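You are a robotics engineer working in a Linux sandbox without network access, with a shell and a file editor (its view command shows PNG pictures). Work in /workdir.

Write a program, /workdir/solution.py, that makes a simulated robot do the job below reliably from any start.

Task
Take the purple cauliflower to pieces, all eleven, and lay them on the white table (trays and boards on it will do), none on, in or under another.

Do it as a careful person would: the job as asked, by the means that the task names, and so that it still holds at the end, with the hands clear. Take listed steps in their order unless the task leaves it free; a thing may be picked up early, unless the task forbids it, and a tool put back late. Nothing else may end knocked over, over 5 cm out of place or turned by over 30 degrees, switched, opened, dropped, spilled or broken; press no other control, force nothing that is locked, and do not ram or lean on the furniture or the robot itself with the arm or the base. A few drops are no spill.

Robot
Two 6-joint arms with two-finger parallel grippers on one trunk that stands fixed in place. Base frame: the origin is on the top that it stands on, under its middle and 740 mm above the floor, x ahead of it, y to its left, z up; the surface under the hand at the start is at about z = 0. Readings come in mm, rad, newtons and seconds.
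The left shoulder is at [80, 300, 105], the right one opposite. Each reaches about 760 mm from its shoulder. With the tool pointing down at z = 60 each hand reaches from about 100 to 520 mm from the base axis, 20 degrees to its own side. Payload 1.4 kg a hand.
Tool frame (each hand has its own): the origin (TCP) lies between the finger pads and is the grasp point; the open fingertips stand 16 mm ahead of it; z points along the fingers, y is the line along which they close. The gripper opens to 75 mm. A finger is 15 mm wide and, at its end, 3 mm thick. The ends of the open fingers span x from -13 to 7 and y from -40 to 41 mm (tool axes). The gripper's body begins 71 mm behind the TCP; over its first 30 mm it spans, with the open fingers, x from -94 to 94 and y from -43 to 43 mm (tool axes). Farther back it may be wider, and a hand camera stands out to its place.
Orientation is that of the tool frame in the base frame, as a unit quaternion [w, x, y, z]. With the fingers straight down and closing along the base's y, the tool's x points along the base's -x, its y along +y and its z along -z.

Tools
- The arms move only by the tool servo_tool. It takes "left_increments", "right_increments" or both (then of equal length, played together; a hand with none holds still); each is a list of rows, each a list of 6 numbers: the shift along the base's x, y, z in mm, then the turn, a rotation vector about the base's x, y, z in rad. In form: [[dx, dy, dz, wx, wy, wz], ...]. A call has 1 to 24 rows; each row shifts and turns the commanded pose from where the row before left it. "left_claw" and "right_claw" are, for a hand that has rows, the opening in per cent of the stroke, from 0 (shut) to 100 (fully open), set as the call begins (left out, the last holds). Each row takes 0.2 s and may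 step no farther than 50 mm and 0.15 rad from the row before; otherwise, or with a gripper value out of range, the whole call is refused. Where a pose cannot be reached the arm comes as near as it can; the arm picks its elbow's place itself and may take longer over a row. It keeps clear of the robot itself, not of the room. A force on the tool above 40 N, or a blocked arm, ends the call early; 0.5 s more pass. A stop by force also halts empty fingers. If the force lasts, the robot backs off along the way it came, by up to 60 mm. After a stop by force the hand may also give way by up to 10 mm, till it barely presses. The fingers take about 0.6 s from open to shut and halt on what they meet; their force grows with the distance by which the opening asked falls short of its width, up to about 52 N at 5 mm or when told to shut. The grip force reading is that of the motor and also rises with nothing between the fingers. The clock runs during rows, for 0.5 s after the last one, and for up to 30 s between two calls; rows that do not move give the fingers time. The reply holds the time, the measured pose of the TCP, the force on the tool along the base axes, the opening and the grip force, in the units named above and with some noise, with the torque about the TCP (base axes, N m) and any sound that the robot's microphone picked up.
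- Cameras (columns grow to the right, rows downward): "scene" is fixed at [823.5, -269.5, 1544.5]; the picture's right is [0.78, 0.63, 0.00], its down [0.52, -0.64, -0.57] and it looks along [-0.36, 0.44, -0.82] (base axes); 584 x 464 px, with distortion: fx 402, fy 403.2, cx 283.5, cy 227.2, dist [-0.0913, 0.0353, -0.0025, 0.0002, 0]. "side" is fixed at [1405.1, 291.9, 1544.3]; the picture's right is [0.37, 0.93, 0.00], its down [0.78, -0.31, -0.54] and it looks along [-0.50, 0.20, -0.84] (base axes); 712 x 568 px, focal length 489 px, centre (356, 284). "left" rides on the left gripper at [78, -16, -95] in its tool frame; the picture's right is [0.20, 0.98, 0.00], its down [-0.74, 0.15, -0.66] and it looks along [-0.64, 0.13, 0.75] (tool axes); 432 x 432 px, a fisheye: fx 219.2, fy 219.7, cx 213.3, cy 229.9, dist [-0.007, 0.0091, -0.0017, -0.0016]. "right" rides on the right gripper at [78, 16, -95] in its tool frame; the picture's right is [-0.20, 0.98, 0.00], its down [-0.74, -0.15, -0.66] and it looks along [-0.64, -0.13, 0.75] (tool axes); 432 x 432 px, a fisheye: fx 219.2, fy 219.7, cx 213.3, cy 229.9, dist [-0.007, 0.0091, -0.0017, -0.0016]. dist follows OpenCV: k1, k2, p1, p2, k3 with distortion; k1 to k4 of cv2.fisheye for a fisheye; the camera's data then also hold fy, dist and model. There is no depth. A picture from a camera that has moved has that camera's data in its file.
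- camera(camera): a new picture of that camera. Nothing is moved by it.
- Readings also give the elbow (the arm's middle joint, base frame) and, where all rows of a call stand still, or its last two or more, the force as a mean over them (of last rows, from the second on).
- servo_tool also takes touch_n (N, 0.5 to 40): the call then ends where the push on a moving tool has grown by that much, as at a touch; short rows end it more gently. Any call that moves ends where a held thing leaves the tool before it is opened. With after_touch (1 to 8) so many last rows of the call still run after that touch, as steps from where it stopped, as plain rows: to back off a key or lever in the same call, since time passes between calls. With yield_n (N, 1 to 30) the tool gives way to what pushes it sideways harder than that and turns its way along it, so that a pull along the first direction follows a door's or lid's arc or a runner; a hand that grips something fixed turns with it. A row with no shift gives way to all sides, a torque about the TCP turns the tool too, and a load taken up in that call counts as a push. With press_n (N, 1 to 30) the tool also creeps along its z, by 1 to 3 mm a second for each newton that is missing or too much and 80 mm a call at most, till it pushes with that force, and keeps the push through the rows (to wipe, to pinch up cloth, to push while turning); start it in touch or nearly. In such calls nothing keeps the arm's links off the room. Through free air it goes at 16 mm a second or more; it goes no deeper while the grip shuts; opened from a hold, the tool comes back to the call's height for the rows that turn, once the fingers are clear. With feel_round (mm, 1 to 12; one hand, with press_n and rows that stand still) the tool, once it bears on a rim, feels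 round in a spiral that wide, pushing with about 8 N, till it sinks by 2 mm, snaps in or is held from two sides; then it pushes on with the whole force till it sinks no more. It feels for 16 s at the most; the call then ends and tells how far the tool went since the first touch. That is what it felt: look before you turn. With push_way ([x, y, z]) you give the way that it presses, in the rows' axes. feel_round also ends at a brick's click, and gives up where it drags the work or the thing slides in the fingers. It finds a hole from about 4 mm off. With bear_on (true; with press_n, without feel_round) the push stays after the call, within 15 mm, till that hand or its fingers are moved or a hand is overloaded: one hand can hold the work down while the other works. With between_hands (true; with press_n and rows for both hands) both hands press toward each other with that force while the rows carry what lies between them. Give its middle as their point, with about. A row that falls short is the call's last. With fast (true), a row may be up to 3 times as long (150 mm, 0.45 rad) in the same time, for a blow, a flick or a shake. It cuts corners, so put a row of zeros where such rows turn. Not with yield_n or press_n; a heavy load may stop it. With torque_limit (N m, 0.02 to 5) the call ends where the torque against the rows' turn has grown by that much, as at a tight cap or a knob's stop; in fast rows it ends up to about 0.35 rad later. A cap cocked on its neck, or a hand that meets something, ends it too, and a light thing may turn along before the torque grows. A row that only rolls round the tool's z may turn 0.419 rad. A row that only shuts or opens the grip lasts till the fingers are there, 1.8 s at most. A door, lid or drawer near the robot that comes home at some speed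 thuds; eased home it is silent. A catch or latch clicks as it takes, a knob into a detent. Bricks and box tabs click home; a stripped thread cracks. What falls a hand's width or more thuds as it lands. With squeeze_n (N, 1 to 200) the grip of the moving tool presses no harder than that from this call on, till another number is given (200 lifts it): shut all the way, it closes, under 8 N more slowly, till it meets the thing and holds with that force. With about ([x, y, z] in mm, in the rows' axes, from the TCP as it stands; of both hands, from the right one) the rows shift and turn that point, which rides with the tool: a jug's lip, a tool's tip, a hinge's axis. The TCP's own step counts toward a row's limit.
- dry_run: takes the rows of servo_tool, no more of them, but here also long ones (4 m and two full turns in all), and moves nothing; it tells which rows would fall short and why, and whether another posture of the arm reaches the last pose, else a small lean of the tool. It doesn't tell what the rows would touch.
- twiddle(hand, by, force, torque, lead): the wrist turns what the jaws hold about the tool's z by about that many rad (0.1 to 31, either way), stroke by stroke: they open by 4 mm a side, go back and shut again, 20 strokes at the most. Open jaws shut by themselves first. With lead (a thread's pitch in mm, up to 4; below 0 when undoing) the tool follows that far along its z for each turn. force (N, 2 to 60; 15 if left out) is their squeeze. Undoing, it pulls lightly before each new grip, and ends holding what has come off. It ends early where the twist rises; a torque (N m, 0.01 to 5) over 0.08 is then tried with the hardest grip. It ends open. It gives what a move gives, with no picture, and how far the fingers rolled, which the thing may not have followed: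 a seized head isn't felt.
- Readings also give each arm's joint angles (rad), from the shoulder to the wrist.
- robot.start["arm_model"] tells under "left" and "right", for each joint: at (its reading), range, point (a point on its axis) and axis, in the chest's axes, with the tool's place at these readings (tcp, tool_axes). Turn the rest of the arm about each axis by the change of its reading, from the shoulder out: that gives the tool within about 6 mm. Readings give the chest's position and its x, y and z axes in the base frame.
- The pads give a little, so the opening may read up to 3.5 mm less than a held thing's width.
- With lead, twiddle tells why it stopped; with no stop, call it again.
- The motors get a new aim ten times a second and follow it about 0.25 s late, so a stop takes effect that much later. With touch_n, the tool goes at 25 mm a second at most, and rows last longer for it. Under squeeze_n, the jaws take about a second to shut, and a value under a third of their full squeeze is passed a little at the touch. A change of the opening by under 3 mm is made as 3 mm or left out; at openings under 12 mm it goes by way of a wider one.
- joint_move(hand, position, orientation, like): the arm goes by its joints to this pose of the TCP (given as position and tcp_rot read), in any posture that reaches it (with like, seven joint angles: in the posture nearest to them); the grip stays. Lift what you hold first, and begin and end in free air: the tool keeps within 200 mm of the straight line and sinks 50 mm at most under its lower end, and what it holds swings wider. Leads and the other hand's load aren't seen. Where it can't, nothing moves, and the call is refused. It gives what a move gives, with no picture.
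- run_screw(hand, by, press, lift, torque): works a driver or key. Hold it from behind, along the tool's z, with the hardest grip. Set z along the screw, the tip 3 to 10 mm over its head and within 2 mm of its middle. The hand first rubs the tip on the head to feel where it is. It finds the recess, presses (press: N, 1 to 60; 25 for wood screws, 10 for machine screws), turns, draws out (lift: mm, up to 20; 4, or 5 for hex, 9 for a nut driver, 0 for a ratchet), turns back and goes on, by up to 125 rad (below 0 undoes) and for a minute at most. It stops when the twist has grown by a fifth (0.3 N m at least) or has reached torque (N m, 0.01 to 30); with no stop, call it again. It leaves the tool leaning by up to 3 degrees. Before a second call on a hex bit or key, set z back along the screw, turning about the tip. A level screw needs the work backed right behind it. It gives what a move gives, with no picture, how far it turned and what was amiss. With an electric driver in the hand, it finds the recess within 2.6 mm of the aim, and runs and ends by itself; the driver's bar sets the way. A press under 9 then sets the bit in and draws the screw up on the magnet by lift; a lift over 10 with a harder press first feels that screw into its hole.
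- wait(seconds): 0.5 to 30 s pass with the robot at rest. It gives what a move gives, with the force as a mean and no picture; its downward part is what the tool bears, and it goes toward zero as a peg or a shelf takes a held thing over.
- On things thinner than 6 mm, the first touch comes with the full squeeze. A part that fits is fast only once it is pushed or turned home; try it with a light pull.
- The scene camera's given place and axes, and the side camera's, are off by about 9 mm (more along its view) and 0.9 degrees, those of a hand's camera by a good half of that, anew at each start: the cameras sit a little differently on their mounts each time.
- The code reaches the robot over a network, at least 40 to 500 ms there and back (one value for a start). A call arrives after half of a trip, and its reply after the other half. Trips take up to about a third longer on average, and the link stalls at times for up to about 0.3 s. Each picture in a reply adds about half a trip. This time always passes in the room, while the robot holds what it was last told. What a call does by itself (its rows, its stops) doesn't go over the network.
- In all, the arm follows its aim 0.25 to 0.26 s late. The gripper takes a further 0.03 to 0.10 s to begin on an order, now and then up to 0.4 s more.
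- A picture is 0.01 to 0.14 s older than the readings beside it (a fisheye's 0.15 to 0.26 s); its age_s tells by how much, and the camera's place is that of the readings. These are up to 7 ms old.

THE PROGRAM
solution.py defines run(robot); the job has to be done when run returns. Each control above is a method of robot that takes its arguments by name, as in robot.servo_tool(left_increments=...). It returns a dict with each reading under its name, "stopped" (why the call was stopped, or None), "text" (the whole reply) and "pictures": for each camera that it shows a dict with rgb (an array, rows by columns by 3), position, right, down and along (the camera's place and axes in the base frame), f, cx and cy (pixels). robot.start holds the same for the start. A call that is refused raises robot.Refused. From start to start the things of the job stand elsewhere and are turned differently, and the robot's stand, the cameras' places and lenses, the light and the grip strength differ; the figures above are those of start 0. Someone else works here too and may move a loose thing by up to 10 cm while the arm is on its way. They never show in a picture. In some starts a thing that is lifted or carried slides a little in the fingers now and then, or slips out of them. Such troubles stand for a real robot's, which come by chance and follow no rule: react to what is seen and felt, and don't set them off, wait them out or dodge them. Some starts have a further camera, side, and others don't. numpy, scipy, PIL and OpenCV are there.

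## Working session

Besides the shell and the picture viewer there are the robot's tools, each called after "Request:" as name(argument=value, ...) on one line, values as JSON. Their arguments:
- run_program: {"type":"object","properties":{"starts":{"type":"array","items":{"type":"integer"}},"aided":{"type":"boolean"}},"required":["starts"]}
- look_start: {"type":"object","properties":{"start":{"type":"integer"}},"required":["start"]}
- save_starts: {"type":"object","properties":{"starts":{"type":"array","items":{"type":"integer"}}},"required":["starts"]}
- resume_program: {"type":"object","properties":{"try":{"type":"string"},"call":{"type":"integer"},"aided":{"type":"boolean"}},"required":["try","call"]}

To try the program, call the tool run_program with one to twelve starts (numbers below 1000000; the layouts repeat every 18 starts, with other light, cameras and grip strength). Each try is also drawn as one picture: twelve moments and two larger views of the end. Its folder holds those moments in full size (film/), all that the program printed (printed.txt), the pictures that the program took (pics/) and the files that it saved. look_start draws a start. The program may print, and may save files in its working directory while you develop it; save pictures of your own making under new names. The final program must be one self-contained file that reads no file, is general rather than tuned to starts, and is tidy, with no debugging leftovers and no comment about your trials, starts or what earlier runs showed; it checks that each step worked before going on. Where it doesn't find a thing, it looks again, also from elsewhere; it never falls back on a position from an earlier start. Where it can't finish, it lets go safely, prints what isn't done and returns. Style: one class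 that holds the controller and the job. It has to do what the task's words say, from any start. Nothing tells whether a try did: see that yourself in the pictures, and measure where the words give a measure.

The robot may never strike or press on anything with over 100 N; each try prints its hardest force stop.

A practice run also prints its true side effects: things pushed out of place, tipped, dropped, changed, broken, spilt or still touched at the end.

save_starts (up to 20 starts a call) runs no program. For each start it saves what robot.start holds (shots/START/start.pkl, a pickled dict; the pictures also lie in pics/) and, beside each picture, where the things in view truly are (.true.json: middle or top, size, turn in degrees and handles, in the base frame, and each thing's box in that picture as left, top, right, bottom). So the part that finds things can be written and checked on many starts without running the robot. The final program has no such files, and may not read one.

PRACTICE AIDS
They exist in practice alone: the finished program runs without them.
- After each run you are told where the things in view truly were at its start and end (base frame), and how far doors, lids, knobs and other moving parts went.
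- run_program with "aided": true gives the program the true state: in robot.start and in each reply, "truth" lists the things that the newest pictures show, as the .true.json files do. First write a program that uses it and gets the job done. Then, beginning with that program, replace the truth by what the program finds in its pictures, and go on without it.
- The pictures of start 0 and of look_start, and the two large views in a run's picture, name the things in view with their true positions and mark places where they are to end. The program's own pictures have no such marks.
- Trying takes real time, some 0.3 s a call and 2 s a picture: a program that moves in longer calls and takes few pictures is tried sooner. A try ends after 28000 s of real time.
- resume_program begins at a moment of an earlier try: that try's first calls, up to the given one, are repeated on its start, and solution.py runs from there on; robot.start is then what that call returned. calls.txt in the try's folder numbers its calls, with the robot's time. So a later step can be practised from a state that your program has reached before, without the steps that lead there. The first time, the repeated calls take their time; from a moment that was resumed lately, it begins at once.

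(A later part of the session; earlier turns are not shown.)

```bash
cd /workdir; cat src/head.py src/grips.py src/run.py; cat dev/f2.py dev/x.py; cat dev/t27.py; cat dev/lg2.sh dev/lg.sh dev/keepb.sh; cat dev/ed.py
```

```text
"""Takes the purple cauliflower to pieces and lays them apart on the table."""
import functools
import itertools
from types import SimpleNamespace

import cv2
import numpy as np
from scipy import ndimage
from scipy.optimize import least_squares
from scipy.spatial import ConvexHull, cKDTree
from scipy.spatial.distance import cdist
from scipy.spatial.transform import Rotation



# ---------------------------------------------------------------- grips, in the head's frame

# A floret comes off along z, so they are taken from the top down. For each: where the tip of the finger on its lower
# side goes, the way that the fingers point, the way to the other finger, the opening to come with, the force with
# which that tip is worked into a seam, and the least opening of a grip that goes deep enough to hold.
GRIPS = dict(
    D=([26, -43, 70], [-0.15, 0.2, -0.96], [-0.12, 1, 0], 49, 10, 12),
    G=([-23, -15, 68], [0.24, 0.25, -0.94], [0.96, 0, 0.25], 39, 12, 19),
    B=([75, -13, 36], [-0.72, 0.23, -0.66], [-0.68, -0.05, 0.73], 50, 12, 22),
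    I=([-36, -18, 19], [0.42, 0.25, -0.88], [0.9, 0.03, 0.43], 42, 5, 19),
    J=([-18.5, -35.5, -10], [0.75, 0.66, 0], Z, 64, 0, 25),
    H=([-5.5, -43.5, -9], [0.5, 0.87, 0], Z, 68, 0, 30),
    E=([-5, -54, 39], [-0.36, 0.68, -0.64], [0.78, 0.59, 0.19], 58, 0, 12),
    F=([19.5, -47, -10], [0.02, 1, 0], Z, 58, 0, 23),
    C=([43, -35, -10], [-0.52, 0.85, 0], Z, 58, 0, 24),
    A=([56.5, -12, -10], [-0.97, 0.24, 0], Z, 52, 0, 19))
VEER = dict(E=[0.15, -0.5, 0], J=[-0.33, -0.03, 0])  # pulled aside too: E in line with the core's hold, J away from H
TAPER = 0.35  # rad from a tool's z to the middle line of its fingers


def both_rolls(middle, axes, lean=0.0, **rest):
    """The two grips that have their fingertips on either side of a point; side tells which finger is the lower one."""
    rolls = axes @ rot(-lean * Y), axes @ FLIP[:3, :3] @ rot(-lean * Y)
    return [SimpleNamespace(pose=pose(middle - R @ TIP, R), way=axes[:, 2], side=side, **rest) for side, R in zip((-1, 1), rolls)]


def grips_on(name, parts, swings=(0, -0.2, 0.2, -0.4, 0.4)):
    """Ways to take a floret, each with a measure of its faults."""
    tip, z, y, gap, push, _ = GRIPS[name]
    axes, grips = frame(z, y), []
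    pivot = tip + axes @ [0, gap / 2 + 1.5, -10 * (push == 0)]
    for swing in swings:
        R = axes @ rot(swing * Y)
        grips += both_rolls(pivot + R[:, 2] * 10 * (push == 0), R, TAPER * (y is Z), name=name, tip=np.array(tip, float), gap=gap,
                            push=push, fault=(swing / 0.3) ** 2)
    dome = np.isin(SHAPE.owner, list(parts))
    for grip in grips:
        in_view = dot(unit(apply(grip.pose, [78, 0, -140]) - SHAPE.cells[dome]), SHAPE.normals[dome]).clip(0).sum()
        grip.fault += (max(0, 350 - in_view) / 90) ** 2
        fingers = apply(grip.pose, np.vstack([finger_points(gap - 18, 5) - margin * X for margin in (0, 4)]))
        for other in set(parts) - {name, CORE} if not push else ():
            grip.fault += (max(0, 6 - distance_to(SHAPE.bodies[other], fingers).min()) / 2) ** 2
    return {'J': grips[::2], 'H': grips[1::2]}.get(name, grips) if 'H' in parts else grips  # or a finger catches on the next one


def stem_grips(parts):
    """Ways to take the stem, with one pad on a cut face and the broad side of the fingers away from the florets."""
    grips = []
    for closing, aside in ((-Y, Z), (Z, -Y)):
        for lean in np.radians(np.arange(-90, 91, 15)):
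            z = np.cos(lean) * X - np.sin(lean) * aside
            middle = (-41 if set(parts) & set('IJ') else -36) * X + 11.5 * closing + 5.5 * aside + 4 * z
            grips += both_rolls(middle, frame(z, closing), name=STEM, gap=42, push=0, fault=5 + lean ** 2)
    return [grip for grip in grips if grip.pose[0, 0] > -0.1]


def core_grip(hand, parts):
    """How a hand holds the core: from the upright cut face, between its underside and the seat of floret D.

    While B is there, that seat is too narrow for more than the end of a finger."""
    depth = 15 if 'B' in parts else 19
    return both_rolls([16.5, -depth, 17.5], frame(-Y, Z), 0.3, name=CORE, gap=58, push=0, fault=0, depth=depth)[hand == 'left']


def lookouts(mount):
    """Poses of a hand, in the form of grips, in which its camera faces the dome."""
    along = -direction(78, 38)
    cameras = [pose(HEART - 215 * along, frame(along, rot(roll * along) @ X) @ rot(-0.3 * X)) for roll in np.arange(0, 6.2, 0.52)]
    return [SimpleNamespace(pose=camera @ inv(mount), name=CORE, gap=75, push=0, fault=0) for camera in cameras]


def next_part(parts):
    return next((name for name in GRIPS if name in parts), CORE)


def root_of(name):
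    return HEART + ROOT * SHAPE.axis.get(name, 0)


def resting_poses(parts):
    """The ways in which what is left of the head may lie on a level top, the steadiest first."""
    points = np.vstack([SHAPE.bodies[name].points for name in parts])
    middle = np.average([SHAPE.bodies[name].middle for name in parts], 0, [1 + 1.5 * (name == CORE) for name in parts])
    ways = np.vstack([-Z, Y, SPHERE])
    height = ((points - middle) @ ways.T).max(0)
    steady = height < np.where(ways @ ways.T > 0.94, height, 999).min(1) + 1.5
    downs = [0, 1]
    for i in np.argsort(height):
        if steady[i] and (ways[downs] @ ways[i]).max() < 0.92:
            downs.append(i)
    return [pose((height[i] + middle @ ways[i]) * Z, frame(-ways[i], np.cross(ways[i], [1, 0, 0.01])).T) for i in downs]


def run(robot):
    Cook(robot).work()
TAG='d'
def jaws(s,h,gap,rows=4,**o):
    f=s.now[h+'_gripper_force'];r=Cook.jaws(s,h,gap,rows,**o)
    if rows==2 and 'ACEFK'==s.parts: s.p('CL%.0f>%.0f'%(f,s.now[h+'_gripper_force']))
    return r
Dev.jaws=jaws
def run(robot):
    VERB[0]=1;g=Dev(robot);go(g,lambda s:sum(s.failures.values())>13)
import pickle,time,traceback,os
np.set_printoptions(suppress=True,precision=1,linewidth=200)
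SHOTS=[];FOL=[];VERB=[0]
def heard(r): return ' '.join(l[6:] for l in r.get('text','').split('\n') if l.startswith('heard'))
def ii(v): return ','.join('%d'%round(x) for x in v)
def ff(v): return ','.join('%.2f'%x for x in v)
class Done(BaseException): pass
class Dev(Cook):
    def __init__(s,robot,state=None):
        s.n=0;s.stop=None;s.last=''
        if state:
            s.__dict__.update(pickle.load(open('/workdir/dev/st/%s.pkl'%state,'rb')));s.robot=robot;s.now.update({k:v for k,v in robot.start.items() if k!='pictures'});s.stop=None;s.key=state.rsplit('_',1)[0]+'r';s.failures.setdefault('S',0);s.__dict__.setdefault('loose',0);s.__dict__.setdefault('fumbles',0);s.__dict__.setdefault('doubt',False);s.__dict__.setdefault('hold',core_grip(s.carrier or 'left',''))
            if 'by_core' in s.__dict__: s.held=CORE if s.__dict__.pop('by_core') else getattr(s,'held',None) if s.carrier else None
        else:
            Cook.__init__(s,robot);s.key='%s%d'%(TAG,int(abs(robot.start['pictures']['scene']['position'][0]*10))%10000)
        print('key',s.key)
    def p(s,*a): print(*a,end=' | ')
    def call(s,control,**a):
        s.n+=1;r=Cook.call(s,control,**a)
        if r.get('stopped') and 'as much as was asked' not in r['stopped']: s.p('STOP',r['stopped'][11:].split(';')[0][:110].replace('the ',''))
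        if heard(r): s.p('<%s>'%heard(r).strip())
        return r
    def keep(s,name=None):
        os.makedirs('/workdir/dev/st',exist_ok=True)
        pickle.dump({k:v for k,v in s.__dict__.items() if k not in('robot','seen','stop','now')}|{'now':{k:v for k,v in s.now.items() if k!='pictures'}},open('/workdir/dev/st/%s_%s.pkl'%(s.key,name or s.n),'wb'))
    def step(s,name):
        s.keep();print('\n@%d t%d %s:'%(s.n,s.now['time'],s.parts),end=' ')
        if s.stop and s.stop(s): raise Done
        return Cook.step(s,name)
    def picture(s,h):
        s.seen=Cook.picture(s,h);return s.seen
    def follow(s,h,*a,**k):
        old=s.head[h];parts=s.parts;ob=s.board.get(h);r=Cook.follow(s,h,*a,**k);FOL.append(dict(good=r,q={x:s.angles(x) for x in HANDS},tools={x:s.tool(x) for x in HANDS},heads=dict(s.head),carrier=s.carrier,sag={x:s.sag(x) for x in HANDS},n=s.n,h=h,old=old,new=s.head[h],board=ob,parts=parts,a=a,k=k,cam=s.seen[1],gap=s.gap(h),score=SC[0],tool=s.tool(h),pic=s.now['pictures'][h]));d=inv(old)@s.head[h];c=[20,-30,30];e=norm(apply(d,c)-c)
        if VERB[0]>1 or not r or k.get('guesses') or e>(25 if k.get('count') else 6): s.p('see',h[0],'%.2f'%SC[0],ii(apply(d,c)-c),'%d°'%np.degrees(norm(rotvec(d))),'' if r else 'BAD')
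        if parts!=s.parts: s.p('CENSUS',s.parts)
        if VERB[0]>1 or not r or parts!=s.parts: s.shot(h,'%d'%s.n)
        return r
    def identify(s,h,spot,side):
        r=Cook.identify(s,h,spot,side);s.p('id',h[0],ii(spot),r,'%.2f'%SC[1],*((ii(s.head[h][:3,3]),'yaw%d'%np.degrees(np.arctan2(s.head[h][1,0],s.head[h][0,0])),'up',ff(s.head[h][2,:3])) if r else ()));s.shot(h,'id%d'%s.n);return r
    def shot(s,h,text=''):
        view,cam=s.seen;im=view.soft.clip(0,255).astype(np.uint8)[...,::-1].copy();c=np.array([216,216])
        if h in s.head:
            T=inv(cam)@s.head[h];m=render(view,T,s.parts)[0];cv2.drawContours(im,cv2.findContours((m>0.5).astype(np.uint8),cv2.RETR_LIST,cv2.CHAIN_APPROX_NONE)[0],-1,(0,255,0),1)
            c=project(view,apply(T,np.mean([SHAPE.bodies[n].middle for n in s.parts],0))).astype(int).clip(135,297)
            if inv(T)[1,3]>0:
                for q in project(view,apply(T,face_edges(s.parts)[0])): cv2.circle(im,tuple(q.astype(int).tolist()),0,(0,0,255),-1)
        im=im[c[1]-135:c[1]+135,c[0]-135:c[0]+135].copy();cv2.putText(im,'%s %s %.2f'%(h[0],text,SC[0]),(3,14),0,0.5,(0,0,255),1);SHOTS.append(im)
    def calibrate(s,h,e=None):
        Cook.calibrate(s,h,e)
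        if e or VERB[0]>1: s.p('cal',*(ii(np.degrees(s.ideal[x].home-s.arm[x].home)) for x in HANDS),'mount',*('%d:%s'%(len(s.mounts[x]),ii(s.mount[x][:3,3]-s.nominal[x][:3,3])) for x in HANDS))
    def tips(s,h,grip=None):
        T=inv(s.head[h])@s.tool(h);k=(grip.side if grip else -1)*Y*(s.gap(h)/2+1.5)
        return '%s/%s g%.0f'%(ii(apply(T,TIP+k)),ii(apply(T,TIP-k)),s.gap(h))
    def choose(s,*a):
        r=Cook.choose(s,*a);s.chosen=r[0];return r
    def touch(s,h,grip):
        s.p(grip.name+h[0],'f%.1f s%d'%(grip.fault,grip.side)+('' if s.carrier else ' c%.0f'%s.chosen));Cook.touch(s,h,grip);s.p(s.tips(h,grip))
    def take(s,h,grip):
        Cook.take(s,h,grip)
        if VERB[0]>1 and grip.name!=CORE:
            old=dict(s.head);s.follow(h,(5,.05));s.shot(h,grip.name);s.p('took',s.tips(h,grip));s.head=old
        else: s.p('g%.0f'%s.gap(h))
    def work_in(s,h,grip,force,rock=0.,tilt=0.):
        Cook.work_in(s,h,grip,force,rock,tilt)
        if VERB[0]>1 and grip.name!='D':
            old=dict(s.head);s.p('w%d'%force,s.tips(h,grip));s.follow(h,(4,.04));s.p('=',s.tips(h,grip));s.head=old
        if grip.name in 'DB' and rock: s.p('w%d'%force,s.tips(h,grip).split('/')[0],'g%.0f'%s.gap(h))
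    def travel(s,h,goal,**o):
        q0=s.angles(h)
        try: Cook.travel(s,h,goal,**o)
        except Trouble as t:
            q=s.solve(h,goal);s.p('TRAVEL',h[0],ff(q0),'now',ff(s.angles(h)),'want',ff(q) if q is not None else None,'other',ff(s.angles(OTHER[h])),[l[:160] for l in s.now['text'].split('\n') if not l.startswith(('left_','right_','chest','time'))][:3]);raise
    def turn_head(s): s.p('TURN');Cook.turn_head(s);s.p('yaw%d'%np.degrees(np.arctan2(s.head['left'][1,0],s.head['left'][0,0])))
    def present(s,*a):
        r=Cook.present(s,*a);T=s.head[s.carrier];s.p('st%.0f'%SC[2],ii(T[:3,3]),'up%.1f'%T[2,2]);return r
    def inspect(s): s.p('INSPECT');Cook.inspect(s);s.p('%.2f'%SC[0]);s.shot(OTHER[s.carrier],'insp%d'%s.n)
    def secure(s,h): s.p('SECURE');Cook.secure(s,h)
    def exert(s,h,f,pt,tools=None):
        r=Cook.exert(s,h,f,pt,tools);s.forces=getattr(s,'forces',[(0,0,0)])[-1:]+[(norm(f),norm(s.force(h)),tools is not None)];return r
    def pull(s,h,root):
        r=Cook.pull(s,h,root);s.p('pull',r,'F%d (%d:%d)%s'%(s.forces[-1][0],*s.forces[-2][:2],' wig'*s.forces[-1][2]),'g%.0f,%.0f'%(s.gap(h),s.gap(OTHER[h])))
        return r
    def holds_well(s,h,*a):
        r=Cook.holds_well(s,h,*a);off=inv(s.hold.pose)@inv(s.head[h])@s.tool(h);s.p('hold' if r else 'HOLD','%.2f'%SC[0],ii(apply(off,TIP)-TIP),ii(np.degrees(rotvec(off)))+'°','g%.1f'%s.gap(h))
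        if VERB[0]: s.shot(h,'hold%d'%s.n)
        return r
    def attempt(s,*a): return Cook.attempt(*a)
    def patches(s,h):
        r=Cook.patches(s,h);new=[ii(p[:2]) for p,_ in r if s.room_at(p)>45 and s.room_by_head(p)>90]
        if new: s.p('new',*new)
        return r
    def survey(s): s.p('SURVEY');s.patches=lambda h:(lambda r:(s.p(len(r)),r)[1])(Cook.patches(s,h));Cook.survey(s)
    def set_down(s): s.p('SETDOWN');Cook.set_down(s)
    def lay(s,h,**k):
        Cook.lay(s,h,**k);s.p('lay',ii(s.laid[-1]))
SC=[0,0,0]
def _wrap(f,i,k):
    def g(*a,**kw):
        r=f(*a,**kw);SC[k]=r[i];return r
    return g
track=_wrap(track,2,0);recount=_wrap(recount,2,0);track_face=_wrap(track_face,1,0);recognise=_wrap(recognise,2,1);stage=_wrap(stage,2,2)
def go(g,stop=None,f=None):
    g.stop=stop;t=time.process_time()
    try: (f or g.work)()
    except Done: pass
    except Exception: print('\nCRASH',traceback.format_exc()[-700:])
    print('\nEND @%d t%d cpu%d'%(g.n,g.now['time'],time.process_time()-t),g.parts);ims=SHOTS[-24:];cols=6
    while ims and len(ims)%cols: ims.append(0*ims[0])
    if ims: cv2.imwrite('/workdir/tmp/m_%s.png'%g.key,np.vstack([np.hstack(ims[i:i+cols]) for i in range(0,len(ims),cols)]))
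    pickle.dump(FOL,open('/workdir/tmp/f_%s.pkl'%g.key,'wb'))
    print('\n'*2500)
def at_follow(robot,state,n,file=None):
    g=Dev(robot,state);r=[r for r in pickle.load(open('/workdir/tmp/%s.pkl'%(file or 'f_'+state.split('_')[0]),'rb')) if r['n']==n][0]
    for h in HANDS: g.told[h]=g.reading(h);g.aim[h]=g.tool(h);g.head[h]=g.tool(h)@inv(r['tools'][h])@r['heads'][h]
    g.parts=r['parts'];return g
def wrench(g,h,root):
    H=g.head[h];f=g.force(h);m=1000*np.array(g.now[h+'_moment'])+np.cross(g.tool(h)[:3,3]-apply(H,root),f)
    return H[:3,:3].T@f,H[:3,:3].T@m
def which(robot,states):
    def d(k):
        n=pickle.load(open('/workdir/dev/st/%s.pkl'%k,'rb'))['now'];return sum(norm(np.subtract(n[h+'_position'],robot.start[h+'_position'])) for h in HANDS)
    return min(states,key=d)
exec(open('dev/mock.py').read().split("if __name__")[0])
order=''.join(GRIPS)
r=Robot(0);g=Mock(r)
for name in sys.argv[1]:
  parts=order[order.index(name):]+'K'
  for holder in sys.argv[2].split(','):
    print(name,holder,end=': ')
    for gr in grips_on(name,parts,[float(x) for x in sys.argv[3].split(',')]):
        if gr.fault>12: continue
        arms=[g.arm[holder],g.arm[OTHER[holder]]]
        T,_,c=stage(arms,core_grip(holder,parts).pose,gr.pose[None],np.zeros(1),root_of(name),PULL*(Z+VEER.get(name,0)),Z,np.random.default_rng(0),g.angles(holder))
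        lag=[np.abs(strain(a,posture(a,T@P)[0],apply(T,root_of(name)),PULL*T[:3,2])).max() for a,P in zip(arms,(core_grip(holder,parts).pose,gr.pose))]
        print('[%s s%d f%.1f c%.1f lag%.2f z%d]'%(ff(gr.pose[:2,2]),gr.side,gr.fault,c,max(lag),T[2,3]),end=' ')
    print()
#!/bin/bash
# like lg.sh all, but leaves out the steps that went plainly well
W=${W:-420} bash dev/lg.sh $1 "$2" all | grep -v '^key' | grep -vE "^@[0-9]+ [A-K]+: ([lr]0[^|]*\|)?hold [^|]*\|st[^|]*\|[A-J][lr] [^|]*\|([lr]0[^|!]*\|)?[^|]*g[0-9]+\|(w1[^|]*\|)*(g[0-9]+\|)?(SECURE\|hold [^|]*\|)?<pop>\|(w1[^|]*\|g[0-9]+\|)?\+F[^|]*\|(new [^|]*\|)?lay [^|]*\|$" | grep -vE "^@0 .*True.*cal|^@8 .*<pop>.*lay|^@[0-9]+ K: (INSPECT\|[hH][^|]*\|st1[^|]*\|0.00\|)?$|Kl f0.0 s1\|[^|]*\|g3.\|hold [^|]*\|$|: G[lr] f[^|]*\|[^|]*\|g2.\|[lr]0[^|]*\|$"
#!/bin/bash
# lg.sh run "starts" [all]
for s in $2; do echo "== $s $(head -1 runs/$1_start$s/printed.txt)"; grep -v '^$' runs/$1_start$s/printed.txt | sed "s/CL[0-9]*>[0-9]* | //" | sed 's/took [^|]*| //; s/ | /|/g; s/Trouble: the/T:/; s/ t[0-9]* / /; s/STOP row . (\(.\)[a-z]* hand): held thing left tool/LEFT\1/g; s/STOP row . (\(.\)[a-z]* hand): arm was blocked/BLOCKED\1/g; s/ 0,0,0 0° BAD/!/g; s/pull True /+/; s/pull False F0 /-/; s/see \([lr]\) /\1/g' | if [ -z "$3" ]; then grep -E 'T:|Trouble|BLOCKED|LEFT|thud|CENSUS|BACK|TURN|CRASH|END|Not done|Error'; else cat; fi | cut -c1-${W:-260}; done
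#!/bin/bash
mkdir -p tmp/b$1; for d in runs/$1_start*; do k=$(head -1 $d/printed.txt | cut -d' ' -f2); cp tmp/f_$k.pkl tmp/m_$k.png tmp/b$1/ 2>/dev/null; echo -n "${d##*start} $k, "; done; echo
def sub(f,pairs):
    f=f if '.' in f else '/workdir/src/%s.py'%f
    s=open(f).read()
    for a,b in pairs:
        if isinstance(a,tuple): i=s.index(a[0]);a=s[i:s.index(a[1],i)] if a[1] else s[i:]
        assert a in s,(f,a)
        s=s.replace(a,b)
    open(f,'w').write(s)
```

```bash
cd /workdir; diff dev/src_v5/stage.py src/stage.py; diff dev/src_v5/job.py src/job.py | head -60; python3 dev/t27.py J left,right 0,-0.2,0.2,-0.4,0.4; for s in 90 91 92 93 94 95 96 97 98 99 100 101; do grep -hE '^@[0-9]+ t[0-9]+ ACEFHJK' runs/149_start$s/printed.txt | cut -c1-420 | sed "s/^/$s /"; done
```

```text
6a7
> CLAMP = 50  # N; the squeeze on the core
29c30
<     """A pose of the head in which one arm, near to a posture, can hold it and the other can pull along its z at a point.
---
>     """A pose of the head in which one arm, near to a posture, can hold it and the other can pull at a point (both in its frame).
36c37
<         force, heart = pull * T[:, :3, 2], apply(T, point)
---
>         force, heart = T[:, :3, :3] @ pull, apply(T, point)
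39,40c40,41
<         cost = fits[0][0] + fits[1][0] + faults[picks] + (np.maximum(0, 130 - room) / 10) ** 2 + heart[:, 2] / 150
<         cost += (heart[:, 1] / 150) ** 2 + (norm(up) - T[:, 2, :3] @ up) ** 2 + 0.15 * norm(fits[0][1] - near, axis=1)
---
>         cost = fits[0][0] + fits[1][0] + faults[picks] + (np.maximum(0, 130 - room) / 10) ** 2 + heart[:, 2] / 100
>         cost += norm((heart - [330, 0, 0])[:, :2] / 150, axis=1) ** 2 + (norm(up) - T[:, 2, :3] @ up) ** 2 + 0.15 * norm(fits[0][1] - near, axis=1)
42,43c42,46
<         rests = [pose(BOARD * Z)] if board is not None else resting_poses(self.parts)
<         T, B, score = recognise(view, camera, near[0], self.parts, rests, board)
---
>         fits = {}
>         for parts in [self.parts] + [self.parts.replace(next_part(self.parts), '')] * (self.loose > 0 and len(self.parts) > 2):
>             rests = [pose(BOARD * Z)] if board is not None else resting_poses(parts)
>             fits[parts] = recognise(view, camera, near[0], parts, rests, board)
>         parts, (T, B, score) = max(fits.items(), key=lambda fit: fit[1][2])
45a49
>         self.note_parts(parts)
152a157,158
>         if grip.name in FLORETS and not grip.push and self.gap(hand) > grip.gap - 20 + self.failures[grip.name]:
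>             raise Trouble('the fingers caught on something else')
184c190
<         self.jaws(hand, 0, 6, squeeze_n=min(28, BRUISE - abs(grip.pose[2, 1]) * PULL / 2) if grip.name in FLORETS else 52)
---
>         self.jaws(hand, 0, 6, squeeze_n=min(31, BRUISE - abs(grip.pose[2, 1]) * PULL / 2) if grip.name in FLORETS else CLAMP)
262c268
<     def present(self, grips, pull=0, again=True):
---
>     def present(self, grips, pull=0 * Z, again=True):
281d286
<             swung = [self.tool(carrier) @ about(TIP, angle * Y) @ inv(self.tool(carrier)) for angle in (-0.5, -0.25, 0.25, 0.5)]
283c288
<                 self.follow(carrier, (8, 0.15), guesses=[swing @ self.head[carrier] for swing in swung])
---
>                 self.follow(carrier, (8, 0.15), guesses=self.swung(carrier, 0.25 * Y, 0.5 * Y, 0.8 * Y))
298a304,308
>     def swung(self, hand, *turns):
>         """The poses that the head has if it has turned either way in a hand's fingers."""
>         tool = self.tool(hand)
>         return [tool @ about(TIP, way * turn) @ inv(tool) @ self.head[hand] for turn in turns for way in (-1, 1)]
> 
301c311
<         seen = self.follow(hand, (5, 0.12), face=True)
---
>         seen = self.follow(hand, (5, 0.12), face=True) or self.follow(hand, (5, 0.12), face=True, guesses=self.swung(hand, 0.3 * X, 0.3 * Y))
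317c327
<             self.jaws(hand, 0, 5, squeeze_n=52)
---
>             self.jaws(hand, 0, 5, squeeze_n=CLAMP)
327c337
<         self.hold = core_grip(hand, self.parts)
---
>         self.hold, self.fumbles = core_grip(hand, self.parts), self.fumbles + 1
330a341
>         self.fumbles = 0
357c368
<             free = self.exert(worker, force * (Z + (aside + 0.3 * (name == 'E')) * out), root)
---
>             free = self.exert(worker, force * (Z + VEER.get(name, 0) + aside * out), root)
405c416
<         sound = self.holds_well(holder, 1.8) and self.failures[name] % 3 < 2
---
>         sound = self.holds_well(holder, 2.6 if name == 'E' else 1.8) and self.failures[name] % 3 < 2
407c418,419
<         self.take(worker, self.present(grips_on(name, self.parts), PULL))
---
>         self.jaws(holder, 0, 2, squeeze_n=CLAMP)
J left: [0.93,0.36 s-1 f6.4 c12.9 lag0.40 z533] [0.99,0.17 s-1 f7.8 c14.8 lag0.45 z532] [0.84,0.54 s-1 f9.3 c11.2 lag0.41 z429] [0.72,0.70 s-1 f11.4 c9.9 lag0.39 z375] 
J right: [0.93,0.36 s-1 f6.4 c10.1 lag0.43 z143] [0.99,0.17 s-1 f7.8 c9.6 lag0.44 z138] [0.84,0.54 s-1 f9.3 c11.2 lag0.42 z171] [0.72,0.70 s-1 f11.4 c12.4 lag0.44 z205] 
90 @309 t737 ACEFHJK: lay 343,249 | 
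90 @315 t750 ACEFHJK: INSPECT | hold 0.62 1,1,-2 -1,-2,-1° g38.1 | st1 329,1,81 up0.9 | 0.71 | 
90 @321 t767 ACEFHJK: hold 0.71 1,-1,-1 1,-1,-1° g38.1 | st17 475,57,152 up-0.2 | Jl f6.4 s-1 | -18,-36,5/-18,-35,45 g37 | g33 | <pop> | pull True F22 (20:21) g33,38 | lay 572,250 | 
91 @206 t457 ACEFHJK: hold 0.78 0,-1,0 -4,-4,-3° g36.4 | st20 315,-12,535 up0.2 | Jr f6.4 s-1 | -18,-38,4/-18,-38,44 g37 | g33 | SECURE | hold 0.74 0,-3,-1 0,1,0° g37.4 | <pop> | pull True F20 (17:19) g33,36 | lay 421,-148 | 
92 @211 t468 ACEFHJK: hold 0.77 0,3,-3 -15,-1,-2° g35.5 | st19 319,35,469 up0.2 | Jr f6.4 s-1 | -21,-32,5/-21,-32,36 g28 | g28 | SECURE | see l 0.74 3,1,-9 22°  | STOP row 1 (right hand): held thing left tool | see l 0.67 9,19,-4 17°  | <pop, pop, pop> | see l 0.59 -13,15,-1 19°  | HOLD 0.59 -9,0,17 1,-10,16° g44.5 | Trouble: the hold on the core is not sound
92 @254 t566 ACEFHJK: new 178,51 321,-197 232,-3 691,157 | id l 178,51,30 False 0.48 | id l 232,-3,30 False 0.40 | new 323,-190 459,-118 227,-5 190,42 | id l 227,-5,30 False 0.35 | id l 190,42,30 True 0.43 252,98,78 yaw-171 up 0.28,0.57,-0.77 | 
92 @266 t612 ACEFHJK: Sl f7.5 s-1 c7 | see l 0.20 0,0,0 0° BAD | Trouble: the head is not where it was
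92 @272 t639 ACEFHJK: new 179,52 320,-196 232,-2 688,158 | id l 179,52,30 False 0.47 | id l 232,-2,30 False 0.38 | new 324,-190 228,-5 189,41 | id l 228,-5,30 False 0.41 | id l 189,41,30 False 0.43 | new 676,125 190,38 230,6 | id l 676,125,30 False 0.25 | id l 190,38,30 False 0.36 | Trouble: no place to look from
92 @292 t722 ACEFHJK: new 180,52 235,-2 689,161 | id l 180,52,30 False 0.47 | id l 235,-2,30 False 0.40 | new 324,-191 460,-118 228,-5 189,41 | id l 228,-5,30 False 0.38 | id l 189,41,30 False 0.47 | new 188,39 675,124 230,6 | id r 188,39,30 True 0.54 119,53,2 yaw80 up 0.03,-0.02,1.00 | 
92 @309 t797 ACEFHJK: Trouble: the head is out of reach
92 @309 t797 ACEFHJK: new 178,51 320,-196 232,-2 690,157 | id l 178,51,30 False 0.47 | id l 232,-2,30 False 0.40 | new 324,-190 460,-118 228,-5 189,41 | id l 228,-5,30 False 0.35 | id l 189,41,30 False 0.46 | new 189,39 678,126 229,7 | id r 189,39,30 True 0.58 119,53,3 yaw80 up 0.02,-0.02,1.00 | 
92 @327 t877 ACEFHJK: Trouble: the head is out of reach
92 @327 t877 ACEFHJK: new 179,52 321,-197 232,-2 692,157 | id l 179,52,30 False 0.44 | id l 232,-2,30 False 0.38 | new 324,-191 228,-5 190,41 | id l 228,-5,30 False 0.39 | id l 190,41,30 False 0.47 | new 189,39 676,125 229,6 | id r 189,39,30 True 0.57 119,54,1 yaw80 up 0.03,-0.02,1.00 | 
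92 @345 t957 ACEFHJK: Trouble: the head is out of reach
92 @345 t957 ACEFHJK: new 179,52 321,-197 233,-2 690,157 | id l 179,52,30 False 0.45 | id l 233,-2,30 False 0.36 | new 324,-190 460,-118 228,-4 189,41 | id l 228,-4,30 False 0.34 | id l 189,41,30 False 0.45 | new 190,38 676,124 230,6 | id r 190,38,30 True 0.59 120,55,-3 yaw78 up 0.01,-0.05,1.00 | 
92 @363 t1037 ACEFHJK: Trouble: the head is out of reach
92 @363 t1037 ACEFHJK: new 179,52 321,-196 232,-2 688,157 | id l 179,52,30 False 0.44 | id l 232,-2,30 False 0.36 | new 324,-190 228,-5 189,41 | id l 228,-5,30 False 0.32 | id l 189,41,30 False 0.44 | new 188,38 676,124 230,5 | id r 188,38,30 True 0.54 119,53,2 yaw80 up 0.04,-0.02,1.00 | 
92 @381 t1116 ACEFHJK: Trouble: the head is out of reach
92 @381 t1116 ACEFHJK: new 178,52 321,-197 232,-2 690,157 | id l 178,52,30 False 0.48 | id l 232,-2,30 False 0.38 | new 324,-190 460,-118 228,-5 190,42 | id l 228,-5,30 False 0.37 | id l 190,42,30 False 0.46 | new 189,40 676,125 230,7 | id r 189,40,30 True 0.57 118,51,5 yaw81 up 0.02,-0.00,1.00 | 
92 @399 t1194 ACEFHJK: Sl f7.5 s-1 c27 | CENSUS EFHJK | Trouble: the head is not as it was
93 @233 t491 ACEFHJK: hold 0.62 3,-2,-3 -4,1,2° g35.3 | st20 306,40,449 up0.3 | Jr f9.3 s-1 | -19,-35,5/-20,-35,43 g35 | g33 | <pop> | pull True F22 (20:20) g33,35 | lay 431,-114 | 
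94 @167 t351 ACEFHJK: hold 0.67 2,-1,-3 -3,2,-2° g34.9 | st20 342,-60,540 up0.2 | Jr f6.4 s-1 | -25,-31,5/-25,-31,38 g30 | g28 | SECURE | see l 0.82 -5,14,1 15°  | HOLD 0.72 -9,-2,5 2,-1,1° g35.0 | HOLD 0.69 -6,-1,3 -1,0,3° g35.0 | <pop> | STOP row 4 (left hand): arm was blocked | pull False F26 (24:25) g21,35 | Trouble: the floret does not come off
94 @227 t465 ACEFHJK: INSPECT | HOLD 0.64 -5,-1,2 -3,2,2° g33.8 | st1 318,-1,81 up0.9 | 0.57 | 
94 @233 t479 ACEFHJK: hold 0.63 -6,-1,2 0,2,0° g33.8 | st20 309,-12,524 up0.2 | Jr f6.4 s-1 | CENSUS ACEFHK | Trouble: the head is not as it was
95 @221 t468 ACEFHJK: hold 0.82 -4,-1,1 -4,-1,0° g36.0 | st21 310,56,458 up0.3 | Jr f9.3 s-1 | -19,-35,5/-19,-35,44 g36 | g35 | <pop> | pull True F22 (20:22) g34,36 | lay 338,-167 | 
96 @168 t382 ACEFHJK: hold 0.56 -5,-1,-4 -1,-17,-4° g36.8 | st23 326,39,541 up0.2 | Jr f9.3 s-1 | -20,-33,4/-20,-33,45 g38 | g34 | SECURE | hold 0.69 1,-2,0 0,2,0° g37.9 | <pop> | pull True F22 (20:20) g34,37 | lay 558,-153 | 
97 @257 t523 ACEFHJK: hold 0.69 0,0,-1 -10,5,-2° g36.1 | st19 309,54,439 up0.3 | Jr f6.4 s-1 | -17,-37,5/-17,-37,45 g37 | g33 | SECURE | hold 0.77 0,-2,0 -2,0,1° g37.3 | <pop> | pull True F20 (17:18) g33,37 | new 416,-216 | lay 474,-126 | 
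98 @215 t491 ACEFHJK: hold 0.47 4,0,-3 4,1,-2° g36.2 | st18 499,-6,157 up-0.2 | Jl f6.4 s-1 | -18,-36,6/-18,-36,44 g35 | g33 | <pop> | pull True F22 (20:19) g33,35 | lay 547,169 | 
99 @174 t344 ACEFHJK: hold 0.80 -2,-2,0 -3,-3,-2° g36.3 | st21 299,59,487 up0.3 | Jr f9.3 s-1 | -20,-35,6/-20,-36,44 g36 | g33 | SECURE | hold 0.77 0,-3,0 0,1,1° g37.8 | <pop> | pull True F22 (20:21) g33,38 | lay 475,-132 | 
100 @191 t435 ACEFHJK: hold 0.60 1,-1,2 -5,10,-2° g36.3 | st18 335,-27,488 up0.2 | Jr f6.4 s-1 | -18,-37,5/-18,-37,44 g36 | g33 | SECURE | hold 0.66 0,-3,1 0,0,0° g37.3 | <pop> | pull True F22 (20:20) g33,37 | lay 386,-131 | 
101 @169 t366 ACEFHJK: hold 0.64 -1,-2,-1 -4,-1,-2° g35.1 | st21 376,56,537 up0.3 | Jr f6.4 s-1 | -19,-34,6/-19,-34,45 g36 | g35 | SECURE | see l 0.32 0,0,0 0° BAD | see l 0.38 0,0,0 0° BAD | <pop, pop, thud> | see l 0.53 -9,-7,-3 16°  | HOLD 0.53 -12,-5,-2 14,0,8° g40.6 | <pop> | STOP row 4 (right hand): arm was blocked | pull False F26 (24:25) g19,41 | Trouble: the floret does not come off
101 @214 t468 ACEFHJK: INSPECT | HOLD 0.47 -13,-5,-5 16,0,10° g40.0 | st1 322,6,83 up0.7 | CENSUS CEFHK | 0.67 | 
```

```bash
cd /workdir; for s in $(seq 78 89); do grep -hE '^@[0-9]+ t[0-9]+ ACEFHJK' runs/147_start$s/printed.txt | cut -c1-300 | sed "s/^/$s /"; done; echo; for s in $(seq 90 101); do grep -ohE '^@[0-9]+ t[0-9]+ [A-K]+: .*' runs/149_start$s/printed.txt | grep -oE 'st[0-9]+ [-0-9,]+ up[-0-9.]+ \| [A-K][lr]' | awk '{split($2,a,","); printf "%s:%s/%s/%s ", $5,$1,a[3],$3}'; echo; done; echo;  for s in $(seq 78 89); do grep -ohE '^@[0-9]+ t[0-9]+ [A-K]+: .*' runs/147_start$s/printed.txt | grep -oE 'st[0-9]+ [-0-9,]+ up[-0-9.]+ \| [A-K][lr]' | awk '{split($2,a,","); printf "%s:%s/%s/%s ", $5,$1,a[3],$3}'; echo; done
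```

```text
78 @163 t337 ACEFHJK: hold 0.60 -2,-1,1 -2,-1,-3° g36.3 | st22 312,122,454 up0.4 | Jr f9.3 s-1 | -18,-36,4/-18,-36,45 g37 | g34 | SECURE | hold 0.48 0,-3,-1 -1,1,1° g36.7 | <pop> | pull True F22 (20:21) g34,37 | new 489,-206 | lay 426,-131 | 
79 @169 t377 ACEFHJK: hold 0.83 -2,-2,0 -3,-1,-2° g36.4 | st20 531,37,255 up0.6 | Jr f9.3 s-1 | -19,-36,4/-19,-35,45 g37 | g34 | SECURE | HOLD 0.64 13,-3,-6 1,0,0° g37.4 | hold 0.62 3,-3,-4 1,2,-2° g37.4 | <pop> | pull True F20 (17:23) g34,37 | new 481,-214 | lay 568,-134 | 
80 @183 t425 ACEFHJK: hold 0.65 -3,-1,2 9,-4,-6° g36.0 | st15 430,71,141 up0.1 | Jl f6.4 s-1 | -20,-34,6/-20,-33,44 g36 | g33 | SECURE | hold 0.90 -1,0,1 1,0,-1° g36.9 | <pop> | pull True F22 (20:19) g33,37 | new 513,111 | lay 581,260 | 
81 @160 t330 ACEFHJK: hold 0.60 0,-1,-4 -3,-1,-2° g35.8 | st21 450,115,238 up0.8 | Jr f11.4 s-1 | -21,-33,4/-22,-33,45 g39 | g34 | SECURE | hold 0.81 1,-2,-1 -1,0,1° g36.2 | <pop> | pull True F22 (20:20) g33,36 | lay 298,-232 | 
82 @166 t351 ACEFHJK: hold 0.78 0,-1,0 -3,0,-2° g36.4 | st20 446,152,228 up0.7 | Jr f9.3 s-1 | -19,-34,5/-20,-34,44 g36 | g34 | SECURE | hold 0.48 0,-2,-1 0,0,0° g37.0 | <pop> | pull True F22 (20:22) g34,37 | lay 465,-130 | 
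83 @255 t564 ACEFHJK: hold 0.84 1,-2,-2 -3,0,1° g36.6 | st19 399,168,211 up0.6 | Jr f9.3 s-1 | -19,-34,3/-19,-34,44 g38 | g34 | <pop> | pull True F20 (17:22) g34,37 | lay 306,-148 | 
84 @165 t373 ACEFHJK: hold 0.80 -2,-1,1 -3,2,-1° g36.4 | st19 407,173,225 up0.6 | Jr f9.3 s-1 | -18,-34,5/-19,-34,46 g38 | g34 | SECURE | hold 0.66 0,-2,0 1,-1,0° g36.9 | <pop> | pull True F20 (17:20) g34,37 | new 397,-261 | lay 285,-146 | 
85 @161 t334 ACEFHJK: hold 0.57 0,-1,-2 -2,2,-1° g36.7 | st20 481,-88,247 up0.7 | Jr f9.3 s-1 | -20,-33,9/-21,-33,47 g35 | g34 | SECURE | HOLD 0.69 5,-2,2 -1,0,1° g37.1 | hold 0.63 4,-2,-3 1,0,0° g37.1 | <pop> | pull True F20 (17:19) g33,37 | lay 276,-163 | 
86 @173 t366 ACEFHJK: hold 0.66 -1,-1,0 -4,1,-2° g36.5 | st21 363,159,245 up0.8 | Jr f11.4 s-1 | -21,-34,5/-21,-34,47 g39 | g34 | SECURE | hold 0.46 0,-1,-1 -1,0,1° g37.3 | <pop> | pull True F22 (20:21) g33,37 | lay 384,-113 | 
87 @203 t435 ACEFHJK: hold 0.85 -2,0,0 -5,-3,-5° g35.9 | st21 413,-95,245 up0.7 | Jr f11.4 s-1 | -22,-32,4/-23,-32,46 g38 | g34 | SECURE | hold 0.65 4,-2,-2 -1,0,1° g37.2 | <pop> | pull True F20 (17:18) g34,37 | lay 189,-39 | 
88 @201 t456 ACEFHJK: hold 0.73 1,-1,-1 -4,0,-2° g36.4 | st21 372,170,260 up0.8 | Jr f11.4 s-1 | -21,-34,6/-22,-34,44 g35 | g33 | SECURE | HOLD 0.55 -6,-2,-1 2,0,-1° g35.1 | HOLD 0.60 1,-2,-7 -1,1,1° g37.2 | <pop> | pull True F22 (20:24) g33,37 | lay 396,-116 | 
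89 @206 t460 ACEFHJK: hold 0.78 0,-1,0 -2,-3,-2° g36.6 | st21 459,103,263 up0.8 | Jr f11.4 s-1 | -21,-33,4/-21,-33,46 g39 | g36 | SECURE | hold 0.63 0,-2,1 -2,0,1° g36.6 | <pop> | pull True F22 (20:21) g33,37 | lay 433,-160 | 

Kr:st3/103/up1.0 Kr:st1/111/up1.0 Gl:st6/131/up0.3 Bl:st6/129/up0.4 Il:st6/130/up0.3 Jl:st17/152/up-0.2 Hl:st11/356/up0.9 El:st5/157/up0.4 Fl:st7/245/up0.7 Cl:st8/188/up0.7 Al:st7/162/up0.6 
Kl:st1/108/up1.0 Gr:st6/169/up0.3 Br:st6/103/up0.3 Ir:st11/154/up0.5 Ir:st11/155/up0.5 Jr:st20/535/up0.2 Hr:st9/190/up0.4 Er:st6/215/up0.9 Fr:st11/267/up0.6 Cr:st8/119/up0.1 Ar:st6/98/up0.2 
Kl:st1/107/up1.0 Gr:st6/172/up0.3 Br:st6/110/up0.3 Br:st6/115/up0.1 Ir:st15/151/up0.5 Jr:st19/469/up0.2 Kr:st6/127/up1.0 Hl:st9/196/up0.5 Hl:st10/328/up0.9 Hl:st11/318/up0.9 
Kl:st1/105/up1.0 Gr:st6/166/up0.3 Br:st6/106/up0.3 Ir:st10/151/up0.5 Ir:st10/149/up0.5 Ir:st11/207/up0.4 Jr:st20/449/up0.3 Hr:st9/169/up0.4 Er:st5/186/up0.6 Fr:st12/259/up1.0 Cr:st8/131/up0.1 Ar:st6/108/up0.3 
Kl:st1/106/up1.0 Gr:st6/189/up0.2 Br:st6/108/up0.4 Ir:st11/165/up0.5 Jr:st20/540/up0.2 Jr:st20/524/up0.2 Hr:st9/195/up0.3 Er:st6/173/up0.6 Fr:st11/237/up1.0 Cr:st8/130/up0.1 Ar:st6/125/up0.2 
Kl:st1/106/up1.0 Gr:st6/120/up0.4 Br:st6/109/up0.4 Br:st7/111/up0.3 Ir:st9/180/up0.4 Jr:st21/458/up0.3 Hr:st9/168/up0.2 Er:st6/198/up0.9 Fr:st10/197/up0.4 Cr:st8/123/up0.0 Ar:st6/107/up0.3 
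Kl:st1/103/up1.0 Gr:st6/195/up0.2 Br:st6/105/up0.3 Ir:st9/152/up0.5 Jr:st23/541/up0.2 Hr:st9/181/up0.4 Er:st5/193/up0.6 Fr:st11/300/up0.6 Cr:st7/119/up0.1 Ar:st6/116/up0.2 
Kl:st1/106/up1.0 Gr:st6/116/up0.4 Br:st6/104/up0.4 Ir:st10/163/up0.5 Ir:st11/183/up0.4 Jr:st19/439/up0.3 Hr:st9/177/up0.3 Er:st5/194/up0.9 Fr:st11/229/up0.9 Cr:st8/127/up0.1 Ar:st6/116/up0.3 
Kr:st1/109/up1.0 Gl:st6/121/up0.3 Gl:st6/171/up0.3 Bl:st6/194/up0.4 Il:st7/142/up0.0 Jl:st18/157/up-0.2 Hl:st11/375/up0.8 El:st5/142/up0.3 Fl:st7/249/up0.9 Cl:st8/190/up0.7 Al:st7/184/up0.8 
Kl:st1/104/up1.0 Gr:st6/196/up0.6 Br:st6/115/up0.3 Ir:st10/156/up0.5 Jr:st21/487/up0.3 Hr:st9/187/up0.4 Er:st5/184/up0.6 Fr:st11/236/up0.5 Cr:st8/130/up0.1 Ar:st6/118/up0.2 
Kl:st2/103/up1.0 Gr:st6/169/up0.3 Br:st6/108/up0.4 Ir:st11/163/up0.5 Ir:st11/150/up0.5 Jr:st18/488/up0.2 Hr:st9/180/up0.3 Er:st5/194/up0.6 Fr:st10/209/up0.5 Cr:st8/131/up-0.0 Ar:st6/99/up0.2 
Kl:st1/103/up1.0 Gr:st6/182/up0.3 Br:st6/107/up0.3 Ir:st10/163/up0.5 Jr:st21/537/up0.3 Hr:st11/227/up0.5 Er:st11/204/up0.8 Er:st8/209/up0.9 Er:st6/207/up0.9 Fr:st11/243/up1.0 Cr:st9/139/up0.0 

Kl:st2/99/up1.0 Gr:st6/199/up0.2 Br:st6/109/up0.3 Ir:st10/161/up0.5 Jr:st22/454/up0.4 Hr:st9/186/up0.4 Er:st7/196/up0.6 Fr:st11/219/up0.5 Cr:st8/130/up0.0 Ar:st6/120/up0.2 
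Kl:st1/107/up1.0 Gr:st6/116/up0.4 Br:st6/121/up0.4 Ir:st10/166/up0.5 Jr:st20/255/up0.6 Hr:st9/200/up0.4 Er:st7/230/up0.9 Fr:st10/196/up0.5 Cr:st8/134/up0.1 Ar:st6/134/up0.3 
Kr:st1/106/up1.0 Gl:st6/177/up0.3 Bl:st6/185/up0.4 Il:st11/169/up0.2 Jl:st15/141/up0.1 Hl:st12/196/up-0.3 El:st6/148/up0.4 Kr:st3/99/up0.5 Kr:st3/99/up0.6 Kr:st3/96/up0.6 Kr:st3/94/up0.6 Kr:st3/94/up0.6 Kr:st3/96/up0.7 
Kl:st1/106/up1.0 Gr:st6/207/up0.7 Br:st6/116/up0.3 Ir:st11/171/up0.4 Jr:st21/238/up0.8 Hr:st9/172/up0.4 Er:st7/224/up0.9 Er:st7/102/up0.5 Fr:st10/183/up0.6 Kl:st4/306/up0.7 Kl:st3/267/up0.8 Fr:st11/234/up0.9 Kl:st3/234/up1.0 Fr:st12/249/up1.0 Cr:st8/130/up0.1 Ar:st6/102/up0.3 
Kl:st1/104/up1.0 Gr:st6/196/up0.2 Br:st6/105/up0.3 Ir:st11/163/up0.5 Jr:st20/228/up0.7 Hr:st9/175/up0.4 Er:st7/190/up0.6 Fr:st11/233/up0.5 Cr:st8/126/up0.1 Ar:st6/105/up0.2 
Kl:st1/107/up1.0 Gr:st6/115/up0.4 Br:st6/106/up0.3 Ir:st11/150/up0.5 Ir:st11/145/up0.5 Ir:st12/151/up0.5 Jr:st19/211/up0.6 Hr:st9/201/up0.4 Er:st7/116/up0.4 Fr:st10/202/up0.4 Cr:st8/130/up0.1 Ar:st6/110/up0.2 
Kl:st3/131/up1.0 Gr:st6/191/up0.2 Br:st6/114/up0.4 Ir:st10/152/up0.5 Jr:st19/225/up0.6 Hr:st9/179/up0.4 Er:st7/168/up0.6 Fr:st11/256/up0.5 Kl:st2/198/up0.4 Kl:st2/200/up0.4 Kl:st2/204/up0.4 Kl:st2/205/up0.4 Kl:st2/198/up0.4 Kl:st2/195/up0.3 Kl:st2/204/up0.4 
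Kl:st1/105/up1.0 Gr:st6/168/up0.3 Br:st6/115/up0.4 Ir:st10/164/up0.4 Jr:st20/247/up0.7 Hr:st9/176/up0.3 Er:st7/118/up0.3 Fr:st11/207/up0.5 Cr:st8/114/up0.2 Ar:st6/122/up0.3 
Kl:st2/108/up1.0 Gr:st6/192/up0.2 Br:st6/106/up0.4 Ir:st10/158/up0.5 Jr:st21/245/up0.8 Hr:st9/181/up0.3 Er:st7/104/up0.5 Er:st7/107/up0.4 Fr:st12/244/up0.9 Cr:st8/136/up0.0 Ar:st6/99/up0.2 
Kl:st1/102/up1.0 Gr:st6/191/up0.3 Br:st6/104/up0.4 Ir:st9/144/up0.5 Ir:st11/151/up0.5 Jr:st21/245/up0.7 Hr:st9/183/up0.4 Er:st7/116/up0.4 Er:st7/109/up0.4 Kl:st3/96/up0.6 Er:st8/192/up0.6 Kl:st127/337/up-0.6 Er:st8/126/up0.4 Fr:st9/203/up0.6 Kl:st11/161/up0.8 Fr:st11/245/up0.5 Cr:st8/138/up0.0 Ar:st6/113/up0.2 
Kl:st2/104/up1.0 Gr:st6/170/up0.3 Br:st6/115/up0.4 Ir:st11/160/up0.5 Jr:st21/260/up0.8 Hr:st9/184/up0.4 Er:st7/228/up0.9 Fr:st11/228/up0.5 Cr:st8/139/up0.0 Ar:st6/95/up0.2 
Kl:st2/103/up1.0 Gr:st6/122/up0.4 Br:st6/107/up0.4 Ir:st10/152/up0.5 Jr:st21/263/up0.8 Hr:st9/210/up0.4 Er:st7/217/up0.9 Fr:st11/240/up0.5 Cr:st8/115/up0.2 Ar:st6/94/up0.3 
```

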